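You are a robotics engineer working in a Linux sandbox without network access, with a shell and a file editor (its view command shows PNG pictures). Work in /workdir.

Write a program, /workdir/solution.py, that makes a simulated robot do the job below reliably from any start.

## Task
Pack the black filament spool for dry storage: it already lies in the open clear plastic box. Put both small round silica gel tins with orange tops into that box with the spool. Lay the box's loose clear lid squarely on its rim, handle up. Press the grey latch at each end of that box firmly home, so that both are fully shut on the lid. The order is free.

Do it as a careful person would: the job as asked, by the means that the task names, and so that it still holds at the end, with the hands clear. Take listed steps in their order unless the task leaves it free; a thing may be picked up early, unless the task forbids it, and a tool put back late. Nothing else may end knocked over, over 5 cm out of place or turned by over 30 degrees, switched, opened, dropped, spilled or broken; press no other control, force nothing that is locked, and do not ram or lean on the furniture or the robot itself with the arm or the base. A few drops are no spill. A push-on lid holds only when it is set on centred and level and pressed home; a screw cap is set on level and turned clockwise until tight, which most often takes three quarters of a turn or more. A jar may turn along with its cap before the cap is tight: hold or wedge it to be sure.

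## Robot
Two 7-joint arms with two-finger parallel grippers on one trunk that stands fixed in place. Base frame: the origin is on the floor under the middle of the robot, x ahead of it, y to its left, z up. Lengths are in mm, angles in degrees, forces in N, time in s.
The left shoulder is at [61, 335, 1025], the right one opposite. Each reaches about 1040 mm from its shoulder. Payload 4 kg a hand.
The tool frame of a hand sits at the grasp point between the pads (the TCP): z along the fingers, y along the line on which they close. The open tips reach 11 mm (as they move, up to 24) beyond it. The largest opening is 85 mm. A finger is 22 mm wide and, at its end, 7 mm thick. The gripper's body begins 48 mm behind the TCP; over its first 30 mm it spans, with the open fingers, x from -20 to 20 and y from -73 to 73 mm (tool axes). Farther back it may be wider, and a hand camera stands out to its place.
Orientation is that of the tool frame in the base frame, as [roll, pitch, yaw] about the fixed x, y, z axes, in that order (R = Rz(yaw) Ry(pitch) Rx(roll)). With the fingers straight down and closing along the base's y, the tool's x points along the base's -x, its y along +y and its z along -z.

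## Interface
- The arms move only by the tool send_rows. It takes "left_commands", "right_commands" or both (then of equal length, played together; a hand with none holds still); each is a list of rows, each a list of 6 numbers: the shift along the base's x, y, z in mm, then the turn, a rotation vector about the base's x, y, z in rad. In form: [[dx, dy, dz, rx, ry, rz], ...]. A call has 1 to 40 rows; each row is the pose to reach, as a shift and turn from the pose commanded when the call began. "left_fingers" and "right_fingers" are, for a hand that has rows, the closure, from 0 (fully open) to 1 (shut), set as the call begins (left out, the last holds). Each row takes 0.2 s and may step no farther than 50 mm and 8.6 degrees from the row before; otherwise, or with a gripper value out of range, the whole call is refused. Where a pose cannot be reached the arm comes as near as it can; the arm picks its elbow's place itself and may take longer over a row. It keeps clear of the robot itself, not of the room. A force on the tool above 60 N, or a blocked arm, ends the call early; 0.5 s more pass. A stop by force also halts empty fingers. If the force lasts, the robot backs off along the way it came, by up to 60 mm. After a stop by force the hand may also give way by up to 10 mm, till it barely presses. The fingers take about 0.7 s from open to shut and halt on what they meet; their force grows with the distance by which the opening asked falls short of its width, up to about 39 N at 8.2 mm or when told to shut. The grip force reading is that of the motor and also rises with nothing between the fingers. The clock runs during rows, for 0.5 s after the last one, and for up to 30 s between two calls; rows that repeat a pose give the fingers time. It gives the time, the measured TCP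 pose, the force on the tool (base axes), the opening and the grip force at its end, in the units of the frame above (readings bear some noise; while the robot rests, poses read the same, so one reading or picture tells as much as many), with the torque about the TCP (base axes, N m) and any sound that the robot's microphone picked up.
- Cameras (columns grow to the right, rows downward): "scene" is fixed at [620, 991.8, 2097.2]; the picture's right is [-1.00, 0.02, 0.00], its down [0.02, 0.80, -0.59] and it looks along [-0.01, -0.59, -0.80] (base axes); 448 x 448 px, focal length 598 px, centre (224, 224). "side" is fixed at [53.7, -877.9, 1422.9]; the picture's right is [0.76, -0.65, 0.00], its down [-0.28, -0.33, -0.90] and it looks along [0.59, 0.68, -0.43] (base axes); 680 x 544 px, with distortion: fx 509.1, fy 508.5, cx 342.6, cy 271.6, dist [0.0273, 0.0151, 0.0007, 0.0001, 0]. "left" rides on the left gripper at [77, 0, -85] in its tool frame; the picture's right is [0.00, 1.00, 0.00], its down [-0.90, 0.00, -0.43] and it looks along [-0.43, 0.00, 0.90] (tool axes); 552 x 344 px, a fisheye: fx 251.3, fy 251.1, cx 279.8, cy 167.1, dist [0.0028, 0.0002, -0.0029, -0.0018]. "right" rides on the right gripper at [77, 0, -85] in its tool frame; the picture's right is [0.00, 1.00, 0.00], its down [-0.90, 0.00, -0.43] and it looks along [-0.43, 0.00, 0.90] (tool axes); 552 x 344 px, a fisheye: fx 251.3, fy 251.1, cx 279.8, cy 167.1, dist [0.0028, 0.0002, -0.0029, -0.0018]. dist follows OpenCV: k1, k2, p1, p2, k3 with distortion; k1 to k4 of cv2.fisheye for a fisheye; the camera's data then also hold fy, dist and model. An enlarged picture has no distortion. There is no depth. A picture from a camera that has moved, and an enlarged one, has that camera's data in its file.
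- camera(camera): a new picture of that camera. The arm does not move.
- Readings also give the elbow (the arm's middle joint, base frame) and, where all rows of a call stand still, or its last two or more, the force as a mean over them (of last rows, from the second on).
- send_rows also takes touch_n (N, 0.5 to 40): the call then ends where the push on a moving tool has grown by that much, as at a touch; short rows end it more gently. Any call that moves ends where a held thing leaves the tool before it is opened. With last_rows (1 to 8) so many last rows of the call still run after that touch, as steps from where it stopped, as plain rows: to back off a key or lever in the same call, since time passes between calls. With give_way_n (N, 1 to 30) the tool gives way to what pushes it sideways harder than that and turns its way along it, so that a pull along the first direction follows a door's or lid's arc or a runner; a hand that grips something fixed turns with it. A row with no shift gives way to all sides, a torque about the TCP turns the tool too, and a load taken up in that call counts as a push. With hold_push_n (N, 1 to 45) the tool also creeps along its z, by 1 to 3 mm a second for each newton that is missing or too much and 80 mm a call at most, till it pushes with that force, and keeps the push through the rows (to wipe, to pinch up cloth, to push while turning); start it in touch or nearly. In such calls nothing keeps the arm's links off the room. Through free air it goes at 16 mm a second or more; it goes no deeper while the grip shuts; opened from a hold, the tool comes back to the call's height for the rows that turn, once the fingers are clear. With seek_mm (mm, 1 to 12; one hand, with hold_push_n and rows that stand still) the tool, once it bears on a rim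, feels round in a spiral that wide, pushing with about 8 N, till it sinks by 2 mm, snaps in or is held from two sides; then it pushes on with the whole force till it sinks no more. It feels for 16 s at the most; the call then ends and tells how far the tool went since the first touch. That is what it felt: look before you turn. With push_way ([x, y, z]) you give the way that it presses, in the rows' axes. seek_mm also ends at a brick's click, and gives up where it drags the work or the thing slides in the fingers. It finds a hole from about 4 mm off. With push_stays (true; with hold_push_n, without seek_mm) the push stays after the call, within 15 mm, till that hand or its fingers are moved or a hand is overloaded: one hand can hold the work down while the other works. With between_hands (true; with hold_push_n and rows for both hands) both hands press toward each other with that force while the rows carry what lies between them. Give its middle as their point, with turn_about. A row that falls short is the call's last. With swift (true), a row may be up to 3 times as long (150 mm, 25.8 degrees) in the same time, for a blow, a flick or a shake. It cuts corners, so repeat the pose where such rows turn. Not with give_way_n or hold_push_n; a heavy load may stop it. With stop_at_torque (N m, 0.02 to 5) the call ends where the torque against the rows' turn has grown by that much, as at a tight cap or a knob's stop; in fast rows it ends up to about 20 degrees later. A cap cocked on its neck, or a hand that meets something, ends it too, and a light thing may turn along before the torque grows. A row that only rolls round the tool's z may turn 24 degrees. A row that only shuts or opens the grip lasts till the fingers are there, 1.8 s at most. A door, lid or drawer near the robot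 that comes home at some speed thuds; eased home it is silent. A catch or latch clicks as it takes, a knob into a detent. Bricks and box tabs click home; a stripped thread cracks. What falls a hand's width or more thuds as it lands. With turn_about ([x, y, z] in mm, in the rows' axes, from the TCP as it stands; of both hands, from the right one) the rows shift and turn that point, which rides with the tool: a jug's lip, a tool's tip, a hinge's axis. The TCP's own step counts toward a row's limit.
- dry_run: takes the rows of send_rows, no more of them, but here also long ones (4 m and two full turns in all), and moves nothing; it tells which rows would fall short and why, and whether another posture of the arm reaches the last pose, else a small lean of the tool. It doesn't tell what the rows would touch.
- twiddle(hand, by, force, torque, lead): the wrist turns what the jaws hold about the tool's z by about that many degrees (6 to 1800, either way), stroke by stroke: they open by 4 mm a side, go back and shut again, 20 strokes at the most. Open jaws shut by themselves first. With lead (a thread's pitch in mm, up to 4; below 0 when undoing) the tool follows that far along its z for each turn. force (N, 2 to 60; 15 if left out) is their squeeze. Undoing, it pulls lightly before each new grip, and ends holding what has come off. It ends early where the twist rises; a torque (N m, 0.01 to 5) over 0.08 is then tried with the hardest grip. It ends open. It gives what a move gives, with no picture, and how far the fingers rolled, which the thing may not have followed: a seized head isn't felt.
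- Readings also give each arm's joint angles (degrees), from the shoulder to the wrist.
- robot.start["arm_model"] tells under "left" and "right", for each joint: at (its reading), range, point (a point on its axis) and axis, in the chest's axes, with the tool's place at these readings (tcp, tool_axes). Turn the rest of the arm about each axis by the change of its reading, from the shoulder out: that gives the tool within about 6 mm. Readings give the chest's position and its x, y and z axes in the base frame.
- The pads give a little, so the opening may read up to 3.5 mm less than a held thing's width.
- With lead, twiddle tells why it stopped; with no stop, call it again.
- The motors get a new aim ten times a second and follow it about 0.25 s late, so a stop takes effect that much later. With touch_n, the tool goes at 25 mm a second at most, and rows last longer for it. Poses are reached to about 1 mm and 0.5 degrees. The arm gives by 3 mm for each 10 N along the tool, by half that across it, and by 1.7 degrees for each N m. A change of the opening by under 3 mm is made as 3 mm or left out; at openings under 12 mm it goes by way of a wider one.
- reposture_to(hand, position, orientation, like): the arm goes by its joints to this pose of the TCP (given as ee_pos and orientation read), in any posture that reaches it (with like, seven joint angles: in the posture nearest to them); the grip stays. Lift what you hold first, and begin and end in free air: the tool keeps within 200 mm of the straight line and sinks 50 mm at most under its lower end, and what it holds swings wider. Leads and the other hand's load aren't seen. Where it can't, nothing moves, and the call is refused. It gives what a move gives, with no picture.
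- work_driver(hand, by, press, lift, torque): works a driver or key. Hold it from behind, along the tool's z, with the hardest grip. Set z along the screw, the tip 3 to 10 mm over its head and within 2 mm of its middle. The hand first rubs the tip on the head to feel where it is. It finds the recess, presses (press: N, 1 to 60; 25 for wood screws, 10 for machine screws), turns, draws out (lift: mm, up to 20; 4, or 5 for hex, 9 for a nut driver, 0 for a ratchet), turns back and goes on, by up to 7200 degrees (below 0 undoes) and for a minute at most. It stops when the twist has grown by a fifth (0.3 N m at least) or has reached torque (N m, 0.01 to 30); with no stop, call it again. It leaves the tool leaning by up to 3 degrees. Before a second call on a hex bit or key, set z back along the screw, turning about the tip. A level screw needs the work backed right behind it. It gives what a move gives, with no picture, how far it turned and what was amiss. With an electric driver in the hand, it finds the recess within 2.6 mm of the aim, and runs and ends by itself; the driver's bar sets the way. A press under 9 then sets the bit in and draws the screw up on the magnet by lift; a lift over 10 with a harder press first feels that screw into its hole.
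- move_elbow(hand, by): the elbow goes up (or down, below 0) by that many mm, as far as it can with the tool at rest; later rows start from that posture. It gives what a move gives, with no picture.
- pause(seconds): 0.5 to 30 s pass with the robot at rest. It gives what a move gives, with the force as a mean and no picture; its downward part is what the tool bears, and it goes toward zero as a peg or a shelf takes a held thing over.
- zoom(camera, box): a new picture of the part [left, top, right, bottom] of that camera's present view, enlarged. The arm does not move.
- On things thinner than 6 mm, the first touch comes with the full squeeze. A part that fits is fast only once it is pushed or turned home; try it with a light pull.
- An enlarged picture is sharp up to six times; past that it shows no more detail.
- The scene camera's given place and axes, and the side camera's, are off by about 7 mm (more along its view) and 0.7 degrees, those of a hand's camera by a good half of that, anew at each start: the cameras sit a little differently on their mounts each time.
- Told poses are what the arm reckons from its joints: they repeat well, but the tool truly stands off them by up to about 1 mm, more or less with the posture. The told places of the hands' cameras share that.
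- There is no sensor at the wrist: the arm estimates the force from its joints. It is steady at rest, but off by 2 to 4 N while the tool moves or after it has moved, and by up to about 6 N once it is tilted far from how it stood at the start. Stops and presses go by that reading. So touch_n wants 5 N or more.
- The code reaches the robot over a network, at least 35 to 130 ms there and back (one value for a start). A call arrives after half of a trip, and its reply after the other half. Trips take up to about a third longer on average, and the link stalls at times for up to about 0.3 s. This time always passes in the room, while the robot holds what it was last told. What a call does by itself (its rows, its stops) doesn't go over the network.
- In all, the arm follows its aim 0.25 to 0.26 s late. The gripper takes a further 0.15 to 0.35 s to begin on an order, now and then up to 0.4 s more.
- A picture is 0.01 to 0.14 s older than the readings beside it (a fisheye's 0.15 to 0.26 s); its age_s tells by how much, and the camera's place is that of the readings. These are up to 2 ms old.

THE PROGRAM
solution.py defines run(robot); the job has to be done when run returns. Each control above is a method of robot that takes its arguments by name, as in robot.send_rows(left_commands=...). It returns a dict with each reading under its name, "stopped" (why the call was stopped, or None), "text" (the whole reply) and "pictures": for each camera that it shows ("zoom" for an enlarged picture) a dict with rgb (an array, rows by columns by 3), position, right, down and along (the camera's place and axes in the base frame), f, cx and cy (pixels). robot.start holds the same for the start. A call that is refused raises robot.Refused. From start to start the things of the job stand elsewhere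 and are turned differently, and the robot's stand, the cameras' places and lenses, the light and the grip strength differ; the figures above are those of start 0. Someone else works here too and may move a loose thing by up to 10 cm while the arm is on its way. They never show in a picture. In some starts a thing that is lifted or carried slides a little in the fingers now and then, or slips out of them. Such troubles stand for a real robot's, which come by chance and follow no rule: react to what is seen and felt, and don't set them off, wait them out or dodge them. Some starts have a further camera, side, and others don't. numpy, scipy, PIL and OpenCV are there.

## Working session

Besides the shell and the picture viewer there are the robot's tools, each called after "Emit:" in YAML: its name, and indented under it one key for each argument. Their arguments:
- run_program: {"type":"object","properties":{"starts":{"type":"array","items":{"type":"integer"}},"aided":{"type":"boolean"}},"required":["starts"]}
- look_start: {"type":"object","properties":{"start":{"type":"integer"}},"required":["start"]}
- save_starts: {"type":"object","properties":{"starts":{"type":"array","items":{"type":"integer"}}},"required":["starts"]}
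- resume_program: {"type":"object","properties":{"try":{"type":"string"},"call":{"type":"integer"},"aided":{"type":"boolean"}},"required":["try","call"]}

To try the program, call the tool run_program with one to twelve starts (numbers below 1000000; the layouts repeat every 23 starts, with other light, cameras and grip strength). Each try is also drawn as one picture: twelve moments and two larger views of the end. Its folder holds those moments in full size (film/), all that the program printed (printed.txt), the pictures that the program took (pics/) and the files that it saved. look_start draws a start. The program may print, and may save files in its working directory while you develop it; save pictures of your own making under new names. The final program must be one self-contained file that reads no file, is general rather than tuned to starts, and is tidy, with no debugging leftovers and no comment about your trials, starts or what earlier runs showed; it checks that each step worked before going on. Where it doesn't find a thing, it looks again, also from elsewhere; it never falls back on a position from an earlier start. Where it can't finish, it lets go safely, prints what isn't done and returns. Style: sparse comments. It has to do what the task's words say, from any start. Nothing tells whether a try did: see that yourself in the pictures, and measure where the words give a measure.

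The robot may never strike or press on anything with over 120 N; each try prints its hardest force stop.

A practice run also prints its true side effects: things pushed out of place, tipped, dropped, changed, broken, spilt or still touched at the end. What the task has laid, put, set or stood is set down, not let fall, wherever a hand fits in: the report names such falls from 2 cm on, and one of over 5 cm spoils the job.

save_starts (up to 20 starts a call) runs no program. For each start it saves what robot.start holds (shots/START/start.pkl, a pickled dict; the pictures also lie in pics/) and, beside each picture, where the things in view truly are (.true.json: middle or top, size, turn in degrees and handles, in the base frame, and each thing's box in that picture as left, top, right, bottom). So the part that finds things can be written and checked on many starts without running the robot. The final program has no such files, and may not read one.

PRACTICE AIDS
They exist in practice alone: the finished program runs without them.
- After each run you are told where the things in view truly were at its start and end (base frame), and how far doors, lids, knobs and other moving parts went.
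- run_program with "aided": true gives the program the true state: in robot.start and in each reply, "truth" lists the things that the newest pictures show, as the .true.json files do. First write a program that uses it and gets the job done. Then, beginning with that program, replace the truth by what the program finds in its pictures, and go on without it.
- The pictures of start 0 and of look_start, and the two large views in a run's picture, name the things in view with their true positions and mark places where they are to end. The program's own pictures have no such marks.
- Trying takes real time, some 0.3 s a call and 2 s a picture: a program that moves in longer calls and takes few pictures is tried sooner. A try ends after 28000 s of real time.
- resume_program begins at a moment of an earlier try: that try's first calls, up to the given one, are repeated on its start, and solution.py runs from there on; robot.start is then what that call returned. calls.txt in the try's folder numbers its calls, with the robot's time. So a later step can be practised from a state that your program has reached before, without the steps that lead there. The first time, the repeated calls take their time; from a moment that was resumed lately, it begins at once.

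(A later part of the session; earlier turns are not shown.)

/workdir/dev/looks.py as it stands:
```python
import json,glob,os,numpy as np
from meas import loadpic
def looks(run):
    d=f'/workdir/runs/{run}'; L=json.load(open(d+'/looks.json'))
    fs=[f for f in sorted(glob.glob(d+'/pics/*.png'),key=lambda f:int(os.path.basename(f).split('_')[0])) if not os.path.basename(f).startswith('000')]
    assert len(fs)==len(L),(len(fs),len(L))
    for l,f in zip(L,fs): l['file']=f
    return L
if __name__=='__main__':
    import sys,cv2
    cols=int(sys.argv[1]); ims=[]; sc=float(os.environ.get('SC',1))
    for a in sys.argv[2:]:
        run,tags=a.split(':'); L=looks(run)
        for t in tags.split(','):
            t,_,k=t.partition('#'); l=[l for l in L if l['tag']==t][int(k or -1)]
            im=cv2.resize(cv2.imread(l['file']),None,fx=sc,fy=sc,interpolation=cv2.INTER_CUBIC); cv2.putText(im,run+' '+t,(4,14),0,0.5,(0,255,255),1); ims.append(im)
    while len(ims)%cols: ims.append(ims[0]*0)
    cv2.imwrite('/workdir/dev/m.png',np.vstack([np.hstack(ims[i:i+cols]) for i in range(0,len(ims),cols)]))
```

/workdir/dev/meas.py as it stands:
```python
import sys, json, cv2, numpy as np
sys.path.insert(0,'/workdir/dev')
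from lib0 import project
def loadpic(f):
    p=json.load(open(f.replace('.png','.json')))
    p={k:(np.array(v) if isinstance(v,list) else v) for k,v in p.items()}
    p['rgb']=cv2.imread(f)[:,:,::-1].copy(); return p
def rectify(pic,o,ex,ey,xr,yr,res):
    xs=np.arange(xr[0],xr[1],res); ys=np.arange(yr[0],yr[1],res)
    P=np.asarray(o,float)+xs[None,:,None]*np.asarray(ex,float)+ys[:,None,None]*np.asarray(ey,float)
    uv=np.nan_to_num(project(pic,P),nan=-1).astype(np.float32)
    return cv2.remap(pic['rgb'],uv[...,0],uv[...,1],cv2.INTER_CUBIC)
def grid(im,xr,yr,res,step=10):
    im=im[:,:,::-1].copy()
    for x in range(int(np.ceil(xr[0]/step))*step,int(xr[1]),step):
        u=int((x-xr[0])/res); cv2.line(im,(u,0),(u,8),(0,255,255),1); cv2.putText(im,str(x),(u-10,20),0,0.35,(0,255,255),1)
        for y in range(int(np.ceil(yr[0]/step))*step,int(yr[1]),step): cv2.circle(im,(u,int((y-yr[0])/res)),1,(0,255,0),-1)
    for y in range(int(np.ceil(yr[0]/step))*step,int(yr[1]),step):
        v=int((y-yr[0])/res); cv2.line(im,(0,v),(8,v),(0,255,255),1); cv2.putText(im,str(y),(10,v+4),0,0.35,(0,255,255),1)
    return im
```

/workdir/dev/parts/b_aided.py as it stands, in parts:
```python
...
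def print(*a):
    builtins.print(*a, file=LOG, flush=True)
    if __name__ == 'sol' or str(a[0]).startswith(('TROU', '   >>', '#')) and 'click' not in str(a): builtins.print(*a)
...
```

Emit:
run_program:
  starts: [2,8,9,11,12,14]
  aided: true

```text
start 2: the program ran to its end; ended at 238 s after 123 calls; force stops 0; side effects: none; picture: runs/019_start2/film.png
truly, at the start (base frame, mm): silica gel tin middle [530.0, 450.0, 751.0], turned -90.0 degrees; low storage box top [750.0, 100.0, 744.0], turned 0.0 degrees; silica gel tin middle [536.0, 292.0, 751.0], turned 82.0 degrees; low storage box lid middle [730.0, -400.0, 765.0], turned -90.0 degrees; low storage box rim top [750.0, 100.0, 980.0], turned 0.0 degrees; low storage box front latch middle [750.0, -182.0, 950.0], turned to 70.0 degrees (shut 0.0, open 70.0); low storage box back latch middle [750.0, 382.0, 950.0], turned to 70.0 degrees (shut 0.0, open 70.0)
truly, at the end (base frame, mm): silica gel tin middle [725.0, 222.0, 755.0], turned -90.0 degrees; low storage box top [751.0, 98.0, 744.0], turned 0.0 degrees; silica gel tin middle [800.0, 172.0, 755.0], turned 82.0 degrees; low storage box lid middle [751.0, 100.0, 993.0], turned 0.0 degrees; low storage box rim top [751.0, 98.0, 980.0], turned 0.0 degrees; low storage box front latch middle [751.0, -155.0, 972.0], turned to 0.0 degrees (shut 0.0, open 70.0); low storage box back latch middle [750.0, 351.0, 972.0], turned to 0.0 degrees (shut 0.0, open 70.0); mouse mat middle [775.0, 585.0, 741.0], turned -87.0 degrees; filament spool middle [760.0, -10.0, 775.0], turned 0.0 degrees; mouse middle [730.0, 625.0, 761.0], turned -65.0 degrees; bed spring middle [1014.0, -461.0, 884.0], turned -97.0 degrees; low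 storage box middle [751.0, 98.0, 860.0], turned 0.0 degrees; bed spring middle [1013.0, -487.0, 884.0], turned -87.0 degrees; orange organiser top row left drawer middle [1054.0, -498.0, 948.0], slid to 0.0 (shut 0.0, open 80.0); bed spring middle [1013.0, -514.0, 884.0], turned -87.0 degrees
truly, parts that move: low storage box front latch turns from 0 (shut) to 70 (open) degrees: 70 at the start, 0 to 70 on the way, 0 at the end; low storage box back latch turns from 0 (shut) to 70 (open) degrees: 70 at the start, -0 to 70 on the way, 0 at the end; left desk unit top drawer slides from 0 (shut) to 400 (open) mm: 0 at the start, 0 to 0 on the way, 0 at the end; left desk unit fourth drawer slides from 0 (shut) to 400 (open) mm: 0 at the start, 0 to 0 on the way, 0 at the end; mouse wheel turns from 0 (shut) to 360 (open) degrees: 0 at the start, 0 to 0 on the way, 0 at the end; orange organiser top row left drawer slides from 0 (shut) to 80 (open) mm: 0 at the start, 0 to 0 on the way, 0 at the end; orange organiser second row left drawer slides from 0 (shut) to 80 (open) mm: 0 at the start, 0 to 0 on the way, 0 at the end; middle desk unit top drawer slides from 0 (shut) to 400 (open) mm: 0 at the start, 0 to 0 on the way, 0 at the end
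#park right (array([ 403., -334., 1190.]), 313.0, True)
#park left (array([ 473.,  486., 1190.]), 315.0, False)
#grip right (30, -1) 0 9.7 30.8
#hover [  0.   0. 275.] 2
   >> 150.9 ["stopped in row 8 (right hand): the force on the tool changed by as much as was asked; th
#seat 4 [ 0.1 -0.1  5.2]
#seat 8 [ 0.6 -1.  -0.2]
#press 10 [18.3 23.4] [-2.0, 2.0]

start 8: the program ran to its end; ended at 238 s after 124 calls; force stops 0; side effects: none; picture: runs/019_start8/film.png
truly, at the start (base frame, mm): silica gel tin middle [530.0, 500.0, 751.0], turned -90.0 degrees; low storage box top [750.0, 150.0, 744.0], turned 0.0 degrees; silica gel tin middle [530.0, 430.0, 751.0], turned -90.0 degrees; low storage box lid middle [700.0, -337.0, 765.0], turned -94.0 degrees; low storage box rim top [750.0, 150.0, 980.0], turned 0.0 degrees; low storage box front latch middle [750.0, -132.0, 950.0], turned to 70.0 degrees (shut 0.0, open 70.0); low storage box back latch middle [750.0, 432.0, 950.0], turned to 70.0 degrees (shut 0.0, open 70.0)
truly, at the end (base frame, mm): silica gel tin middle [725.0, 274.0, 755.0], turned -135.0 degrees; low storage box top [750.0, 149.0, 744.0], turned 0.0 degrees; silica gel tin middle [775.0, 225.0, 755.0], turned -142.0 degrees; low storage box lid middle [750.0, 149.0, 993.0], turned 1.0 degrees; low storage box rim top [750.0, 149.0, 980.0], turned 0.0 degrees; low storage box front latch middle [752.0, -104.0, 972.0], turned to 0.0 degrees (shut 0.0, open 70.0); low storage box back latch middle [749.0, 403.0, 972.0], turned to 0.0 degrees (shut 0.0, open 70.0); mouse mat middle [775.0, 635.0, 741.0], turned -87.0 degrees; filament spool middle [761.0, 41.0, 775.0], turned 0.0 degrees; mouse middle [730.0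, 675.0, 761.0], turned -65.0 degrees; bed spring middle [1014.0, -411.0, 884.0], turned -97.0 degrees; low storage box middle [750.0, 149.0, 860.0], turned 0.0 degrees; bed spring middle [1013.0, -437.0, 884.0], turned -87.0 degrees; orange organiser top row left drawer middle [1054.0, -448.0, 948.0], slid to 0.0 (shut 0.0, open 80.0); bed spring middle [1013.0, -464.0, 884.0], turned -87.0 degrees
truly, parts that move: low storage box front latch turns from 0 (shut) to 70 (open) degrees: 70 at the start, -0 to 70 on the way, 0 at the end; low storage box back latch turns from 0 (shut) to 70 (open) degrees: 70 at the start, -0 to 70 on the way, 0 at the end; left desk unit top drawer slides from 0 (shut) to 400 (open) mm: 0 at the start, 0 to 0 on the way, 0 at the end; left desk unit fourth drawer slides from 0 (shut) to 400 (open) mm: 0 at the start, 0 to 0 on the way, 0 at the end; mouse wheel turns from 0 (shut) to 360 (open) degrees: 0 at the start, 0 to 0 on the way, 0 at the end; left desk unit middle drawer slides from 0 (shut) to 400 (open) mm: 0 at the start, 0 to 0 on the way, 0 at the end; orange organiser top row left drawer slides from 0 (shut) to 80 (open) mm: 0 at the start, 0 to 0 on the way, 0 at the end; middle desk unit top drawer slides from 0 (shut) to 400 (open) mm: 0 at the start, 0 to 0 on the way, 0 at the end
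#park right (array([ 403., -335., 1190.]), 342.0, True)
#park left (array([ 321.,  554., 1190.]), 326.0, False)
#grip right (40, -1) 0 10.1 38.0
#hover [  0.  -1. 278.] 1
#seat 4 [ 0.2 -0.6 -0.4]
#press 10 [18.7 21.6] [-1.3, 2.0]

start 9: the program ran to its end; ended at 233 s after 116 calls; force stops 0; side effects: none; picture: runs/019_start9/film.png
truly, at the start (base frame, mm): silica gel tin middle [92.0, 658.0, 751.0], turned -45.0 degrees; low storage box top [495.0, 566.0, 744.0], turned 45.0 degrees; silica gel tin middle [276.0, 491.0, 751.0], turned 124.0 degrees; low storage box lid middle [834.0, 198.0, 765.0], turned -45.0 degrees; low storage box rim top [495.0, 566.0, 980.0], turned 45.0 degrees; low storage box front latch middle [695.0, 366.0, 950.0], turned to 70.0 degrees (shut 0.0, open 70.0); low storage box back latch middle [295.0, 765.0, 950.0], turned to 70.0 degrees (shut 0.0, open 70.0)
truly, at the end (base frame, mm): silica gel tin middle [368.0, 617.0, 755.0], turned -44.0 degrees; low storage box top [493.0, 565.0, 744.0], turned 46.0 degrees; silica gel tin middle [276.0, 491.0, 751.0], turned 124.0 degrees; low storage box lid middle [495.0, 566.0, 993.0], turned 46.0 degrees; low storage box rim top [493.0, 565.0, 980.0], turned 46.0 degrees; low storage box front latch middle [676.0, 390.0, 972.0], turned to 0.0 degrees (shut 0.0, open 70.0); low storage box back latch middle [310.0, 740.0, 972.0], turned to 0.0 degrees (shut 0.0, open 70.0); mouse wheel middle [120.0, 951.0, 770.0], turned to 0.0 degrees (shut 0.0, open 360.0); mouse mat middle [170.0, 926.0, 741.0], turned -42.0 degrees; mouse middle [110.0, 923.0, 761.0], turned -20.0 degrees; filament spool middle [578.0, 497.0, 775.0], turned 46.0 degrees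; low storage box middle [493.0, 565.0, 860.0], turned 46.0 degrees; shaft coupler middle [1082.0, 355.0, 949.0], turned -45.0 degrees; shaft coupler middle [1108.0, 334.0, 949.0], turned -62.0 degrees; bed spring middle [1078.0, 355.0, 884.0], turned -52.0 degrees
truly, parts that move: low storage box front latch turns from 0 (shut) to 70 (open) degrees: 70 at the start, -0 to 70 on the way, 0 at the end; low storage box back latch turns from 0 (shut) to 70 (open) degrees: 70 at the start, -0 to 70 on the way, 0 at the end; mouse wheel turns from 0 (shut) to 360 (open) degrees: 0 at the start, 0 to 0 on the way, 0 at the end; desk light power switch slides from 0 (shut) to 14 (open) mm: 14 at the start, 14 to 14 on the way, 14 at the end; left desk unit top drawer slides from 0 (shut) to 400 (open) mm: 0 at the start, 0 to 0 on the way, 0 at the end; left desk unit fourth drawer slides from 0 (shut) to 400 (open) mm: 0 at the start, 0 to 0 on the way, 0 at the end; middle desk unit top drawer slides from 0 (shut) to 400 (open) mm: 0 at the start, 0 to 0 on the way, 0 at the end; middle desk unit fourth drawer slides from 0 (shut) to 400 (open) mm: 0 at the start, 0 to 0 on the way, 0 at the end
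   >> 42.8 ['stopped in row 5 (left hand): the held thing left the tool; the commanded pose is now th
TROUBLE the left arm stopped short: stopped in row 5 (left hand): the held thing left the tool; the commanded pose is now the measured one
   >> 70.3 ["stopped in row 7 (left hand): the force on the tool changed by as much as was asked; the
TROUBLE the right arm could not change its posture: it found no way there; nothing moved
TROUBLE the right arm could not change its posture: it found no way there; nothing moved
TROUBLE the right arm could not change its posture: it found no way there; nothing moved
TROUBLE the right arm could not change its posture: it found no way there; nothing moved
TROUBLE the right arm could not change its posture: it found no way there; nothing moved
#park right (array([ 404., -333., 1190.]), 613.0, True)
#grip left (30, -1) 0 9.6 22.4
#hover [  0.   1. 274.] 2
   >> 144.6 ["stopped in row 6 (left hand): the force on the tool changed by as much as was asked; the
#seat 4 [ 0.6 -1.5  1.5]
#seat 8 [1.  0.  1.6]
#seat 12 [-0.4 -0.3  1.3]
#press 10 [21.2 18.6] [3.7, 2.6]

start 11: the program ran to its end; ended at 301 s after 141 calls; force stops 0; side effects: none; picture: runs/019_start11/film.png
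truly, at the start (base frame, mm): silica gel tin middle [226.0, 539.0, 751.0], turned 50.0 degrees; low storage box top [495.0, 566.0, 744.0], turned 45.0 degrees; silica gel tin middle [141.0, 608.0, 751.0], turned -45.0 degrees; low storage box lid middle [834.0, 198.0, 765.0], turned -45.0 degrees; low storage box rim top [495.0, 566.0, 980.0], turned 45.0 degrees; low storage box front latch middle [695.0, 366.0, 950.0], turned to 70.0 degrees (shut 0.0, open 70.0); low storage box back latch middle [295.0, 765.0, 950.0], turned to 70.0 degrees (shut 0.0, open 70.0); low storage box middle [495.0, 566.0, 860.0], turned 45.0 degrees
truly, at the end (base frame, mm): silica gel tin middle [439.0, 722.0, 755.0], turned 46.0 degrees; low storage box top [493.0, 564.0, 744.0], turned 46.0 degrees; silica gel tin middle [440.0, 582.0, 755.0], turned -59.0 degrees; low storage box lid middle [495.0, 565.0, 993.0], turned 46.0 degrees; low storage box rim top [493.0, 564.0, 980.0], turned 46.0 degrees; low storage box front latch middle [675.0, 388.0, 972.0], turned to 0.0 degrees (shut 0.0, open 70.0); low storage box back latch middle [312.0, 741.0, 972.0], turned to 0.0 degrees (shut 0.0, open 70.0); mouse mat middle [170.0, 926.0, 741.0], turned -42.0 degrees; filament spool middle [578.0, 496.0, 775.0], turned 46.0 degrees; mouse middle [110.0, 923.0, 761.0], turned -20.0 degrees; low storage box middle [493.0, 564.0, 860.0], turned 46.0 degrees; shaft coupler middle [1082.0, 355.0, 949.0], turned -45.0 degrees; shaft coupler middle [1108.0, 334.0, 949.0], turned -62.0 degrees; bed spring middle [1078.0, 355.0, 884.0], turned -52.0 degrees
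truly, parts that move: low storage box front latch turns from 0 (shut) to 70 (open) degrees: 70 at the start, 0 to 70 on the way, 0 at the end; low storage box back latch turns from 0 (shut) to 70 (open) degrees: 70 at the start, -0 to 70 on the way, 0 at the end; left desk unit top drawer slides from 0 (shut) to 400 (open) mm: 0 at the start, 0 to 0 on the way, 0 at the end; left desk unit fourth drawer slides from 0 (shut) to 400 (open) mm: 0 at the start, 0 to 0 on the way, 0 at the end; left desk unit middle drawer slides from 0 (shut) to 400 (open) mm: 0 at the start, 0 to 0 on the way, 0 at the end; mouse wheel turns from 0 (shut) to 360 (open) degrees: 0 at the start, 0 to 0 on the way, 0 at the end; middle desk unit top drawer slides from 0 (shut) to 400 (open) mm: 0 at the start, 0 to 0 on the way, 0 at the end; middle desk unit fourth drawer slides from 0 (shut) to 400 (open) mm: 0 at the start, 0 to 0 on the way, 0 at the end
TROUBLE not in the box yet
   >> 104.5 ["stopped in row 7 (left hand): the force on the tool changed by as much as was asked; the
   >> 148.4 ["stopped in row 7 (left hand): the force on the tool changed by as much as was asked; the
#park right (array([ 404., -334., 1190.]), 368.0, True)
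#grip left (30, -1) 0 9.7 31.2
#hover [  0.   0. 274.] 2
   >> 209.4 ["stopped in row 7 (left hand): the force on the tool changed by as much as was asked; the
#seat 4 [ 0.2 -1.5  1.9]
#seat 8 [ 0.5 -1.   1.6]
#seat 12 [-0.8 -0.5  1.4]
#press 12 [30.1 18.5] [3.7, 1.7]

start 12: the program ran to its end; ended at 225 s after 124 calls; force stops 0; side effects: none; picture: runs/019_start12/film.png
truly, at the start (base frame, mm): silica gel tin middle [530.0, 450.0, 751.0], turned -90.0 degrees; low storage box top [750.0, 100.0, 744.0], turned 0.0 degrees; silica gel tin middle [536.0, 253.0, 751.0], turned -153.0 degrees; low storage box lid middle [730.0, -400.0, 765.0], turned -90.0 degrees; low storage box rim top [750.0, 100.0, 980.0], turned 0.0 degrees; low storage box front latch middle [750.0, -182.0, 950.0], turned to 70.0 degrees (shut 0.0, open 70.0); low storage box back latch middle [750.0, 382.0, 950.0], turned to 70.0 degrees (shut 0.0, open 70.0)
truly, at the end (base frame, mm): silica gel tin middle [726.0, 226.0, 755.0], turned -90.0 degrees; low storage box top [751.0, 99.0, 744.0], turned 0.0 degrees; silica gel tin middle [825.0, 201.0, 755.0], turned 172.0 degrees; low storage box lid middle [751.0, 100.0, 993.0], turned 1.0 degrees; low storage box rim top [751.0, 99.0, 980.0], turned 0.0 degrees; low storage box front latch middle [752.0, -154.0, 972.0], turned to 0.0 degrees (shut 0.0, open 70.0); low storage box back latch middle [750.0, 353.0, 972.0], turned to 0.0 degrees (shut 0.0, open 70.0); shaft coupler middle [1017.0, -464.0, 949.0], turned -90.0 degrees; mouse mat middle [775.0, 585.0, 741.0], turned -87.0 degrees; filament spool middle [761.0, -9.0, 775.0], turned 0.0 degrees; mouse middle [730.0, 625.0, 761.0], turned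 -65.0 degrees; shaft coupler middle [1019.0, -498.0, 949.0], turned -107.0 degrees; bed spring middle [1014.0, -461.0, 884.0], turned -97.0 degrees; low storage box middle [751.0, 99.0, 860.0], turned 0.0 degrees; bed spring middle [1013.0, -487.0, 884.0], turned -87.0 degrees; orange organiser top row left drawer middle [1054.0, -498.0, 948.0], slid to 0.0 (shut 0.0, open 80.0)
truly, parts that move: low storage box front latch turns from 0 (shut) to 70 (open) degrees: 70 at the start, -0 to 70 on the way, 0 at the end; low storage box back latch turns from 0 (shut) to 70 (open) degrees: 70 at the start, -0 to 70 on the way, 0 at the end; left desk unit top drawer slides from 0 (shut) to 400 (open) mm: 0 at the start, 0 to 0 on the way, 0 at the end; left desk unit fourth drawer slides from 0 (shut) to 400 (open) mm: 0 at the start, 0 to 0 on the way, 0 at the end; mouse wheel turns from 0 (shut) to 360 (open) degrees: 0 at the start, 0 to 0 on the way, 0 at the end; orange organiser top row left drawer slides from 0 (shut) to 80 (open) mm: 0 at the start, 0 to 0 on the way, 0 at the end; orange organiser second row left drawer slides from 0 (shut) to 80 (open) mm: 0 at the start, 0 to 0 on the way, 0 at the end; middle desk unit top drawer slides from 0 (shut) to 400 (open) mm: 0 at the start, 0 to 0 on the way, 0 at the end
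#park right (array([ 403., -334., 1190.]), 313.0, False)
#park left (array([ 473.,  486., 1190.]), 316.0, False)
#grip right (30, -1) 0 9.6 20.0
#hover [ -1.   0. 274.] 2
   >> 146.0 ["stopped in row 7 (right hand): the force on the tool changed by as much as was asked; th
#seat 4 [0.2 0.  1.4]
#press 11 [18.3 24.9] [0.5, 1.4]

start 14: the program ran to its end; ended at 203 s after 105 calls; force stops 0; side effects: none; picture: runs/019_start14/film.png
truly, at the start (base frame, mm): silica gel tin middle [92.0, 658.0, 751.0], turned -45.0 degrees; low storage box top [495.0, 566.0, 744.0], turned 45.0 degrees; silica gel tin middle [242.0, 511.0, 751.0], turned 12.0 degrees; low storage box lid middle [834.0, 198.0, 765.0], turned -45.0 degrees; low storage box rim top [495.0, 566.0, 980.0], turned 45.0 degrees; low storage box front latch middle [694.0, 366.0, 950.0], turned to 70.0 degrees (shut 0.0, open 70.0); low storage box back latch middle [295.0, 765.0, 950.0], turned to 70.0 degrees (shut 0.0, open 70.0)
truly, at the end (base frame, mm): silica gel tin middle [371.0, 618.0, 755.0], turned -45.0 degrees; low storage box top [495.0, 566.0, 744.0], turned 45.0 degrees; silica gel tin middle [242.0, 511.0, 751.0], turned 12.0 degrees; low storage box lid middle [495.0, 566.0, 993.0], turned 45.0 degrees; low storage box rim top [495.0, 566.0, 980.0], turned 45.0 degrees; low storage box front latch middle [674.0, 387.0, 972.0], turned to 0.0 degrees (shut 0.0, open 70.0); low storage box back latch middle [316.0, 745.0, 972.0], turned to 0.0 degrees (shut 0.0, open 70.0); mouse mat middle [169.0, 926.0, 741.0], turned -42.0 degrees; mouse middle [109.0, 923.0, 761.0], turned -20.0 degrees; filament spool middle [579.0, 497.0, 775.0], turned 45.0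 degrees; low storage box middle [495.0, 566.0, 860.0], turned 45.0 degrees; shaft coupler middle [1082.0, 356.0, 949.0], turned -45.0 degrees; shaft coupler middle [1108.0, 334.0, 949.0], turned -62.0 degrees; bed spring middle [1078.0, 356.0, 884.0], turned -52.0 degrees
truly, parts that move: low storage box front latch turns from 0 (shut) to 70 (open) degrees: 70 at the start, 0 to 70 on the way, 0 at the end; low storage box back latch turns from 0 (shut) to 70 (open) degrees: 70 at the start, 0 to 70 on the way, 0 at the end; mouse wheel turns from 0 (shut) to 360 (open) degrees: 0 at the start, 0 to 0 on the way, 0 at the end; left desk unit top drawer slides from 0 (shut) to 400 (open) mm: 0 at the start, 0 to 0 on the way, 0 at the end; left desk unit fourth drawer slides from 0 (shut) to 400 (open) mm: 0 at the start, 0 to 0 on the way, 0 at the end; middle desk unit top drawer slides from 0 (shut) to 400 (open) mm: 0 at the start, 0 to 0 on the way, 0 at the end; middle desk unit fourth drawer slides from 0 (shut) to 400 (open) mm: 0 at the start, 0 to 0 on the way, 0 at the end; middle desk unit middle drawer slides from 0 (shut) to 400 (open) mm: 0 at the start, 0 to 0 on the way, 0 at the end
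TROUBLE the right arm could not change its posture: it found no way there; nothing moved
TROUBLE the right arm could not change its posture: it found no way there; nothing moved
TROUBLE the right arm could not change its posture: it found no way there; nothing moved
TROUBLE the right arm could not change its posture: it found no way there; nothing moved
TROUBLE the right arm could not change its posture: it found no way there; nothing moved
#park right (array([ 404., -334., 1190.]), 368.0, True)
#grip left (30, -1) 0 9.7 32.8
#hover [  0.   0. 278.] 1
   >> 129.0 ["stopped in row 7 (left hand): the force on the tool changed by as much as was asked; the
#seat 4 [ 0.9 -1.1  0.5]
#press 11 [25.7 18.4] [3.2, 2.0]
```

```bash
cd /workdir/dev; cat > data.py <<'P'
import glob,os,json,numpy as np,cv2
from looks import looks
from meas import loadpic
def runs(pattern='0[01][2349]_start*'):
    return sorted(os.path.basename(d) for d in glob.glob('/workdir/runs/'+pattern) if os.path.exists(d+'/looks.json') and os.path.basename(d)[:3] in ('012','014','019'))
def tr(l,name):
    return [o for o in l['truth'] if o['name']==name]
P
python3 - <<'P'
from data import *
from meas import rectify,grid
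L=looks('019_start2'); print([l['tag'] for l in L])
l=[l for l in L if l['tag']=='lid_view'][0]; p=loadpic(l['file']); print({k:v for k,v in p.items() if k!='rgb'})
ims=[]
for run in ('019_start2','019_start9','014_start10','012_start5'):
    l=[l for l in looks(run) if l['tag']=='lid_view'][0]; p=loadpic(l['file']); o=tr(l,'low storage box lid')[0]
    a=np.radians(o['yaw']); ex=np.array([np.cos(a),np.sin(a),0]); ey=np.array([-np.sin(a),np.cos(a),0])
    im=rectify(p,[*o['centre'][:2],757],ex,ey,(-200,200),(-280,280),0.85)
    im=np.clip(im.astype(float)*1.5,0,255).astype(np.uint8)
    g=im[:,:,::-1].copy()
    for x in (-171.5,0,171.5):
        for y in (-249,-200,-100,0,200,249): cv2.circle(g,(int((x+200)/.85),int((y+280)/.85)),2,(0,255,0),-1)
    ims.append(g)
cv2.imwrite('m.png',np.hstack(ims))
P
```

```text
['box', 'box', 'box', 'tin_high', 'tin_near', 'tin_held', 'tin_across', 'tin_low', 'tin_placed', 'tin_out', 'tin_high', 'tin_near', 'tin_held', 'tin_across', 'tin_low', 'tin_placed', 'tin_out', 'box', 'box', 'box', 'lid_view', 'lid_high', 'lid_near', 'lid_gripped', 'lid_lifted', 'lid_up', 'lid_middle', 'lid_above', 'lid_above_scene', 'lid_hover', 'lid_down', 'lid_released', 'lidded', 'latch_high', 'latch_near', 'latch_high', 'latch_near', 'latch_pressed', 'latch_pressed', 'latch_shut', 'latch_shut_high', 'latch_shut', 'latch_shut_high', 'end_scene']
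{'position': array([ 729.5, -400.2, 1219.5]), 'right': array([-9.530e-02, -9.955e-01,  9.000e-04]), 'down': array([-0.9858,  0.0944,  0.139 ]), 'along': array([-0.1384,  0.0124, -0.9903]), 'f': 251.3, 'cx': 279.8, 'cy': 167.1, 'fy': 251.1, 'dist': array([ 0.0028,  0.0002, -0.0029, -0.0018]), 'model': 'fisheye', 'age_s': 0.191}
```

View /workdir/dev/m.png

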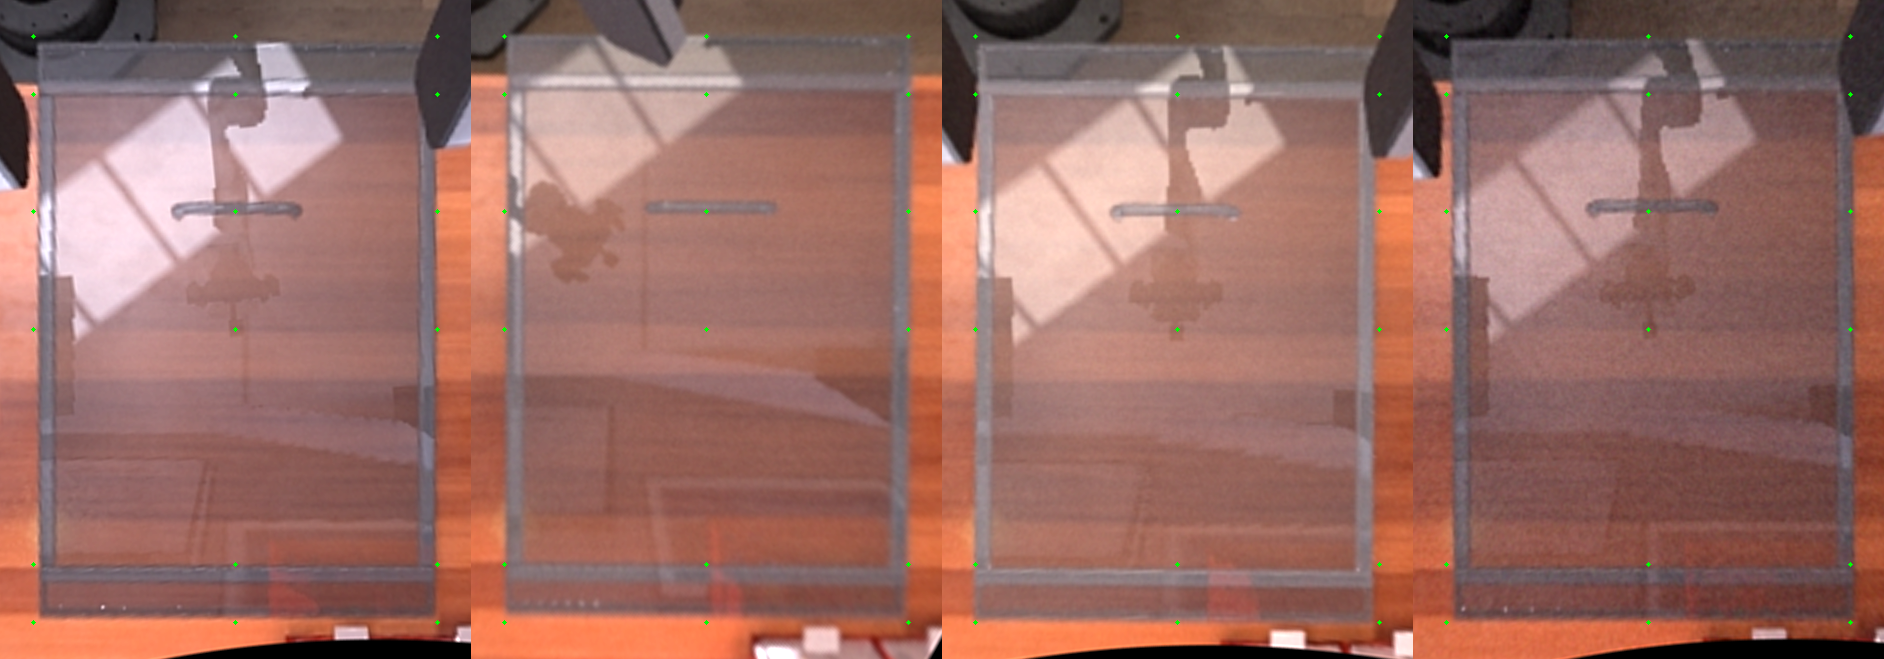

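```bash
cd /workdir/dev; SC=1.15 python3 looks.py 3 '019_start2:latch_high#0,latch_near#0,latch_near#1,latch_shut#0,latch_shut#1,latch_shut_high#1,tin_across#0,lid_high,lid_near,lid_above,lid_hover,lid_released'
```

```text
(no output)
```

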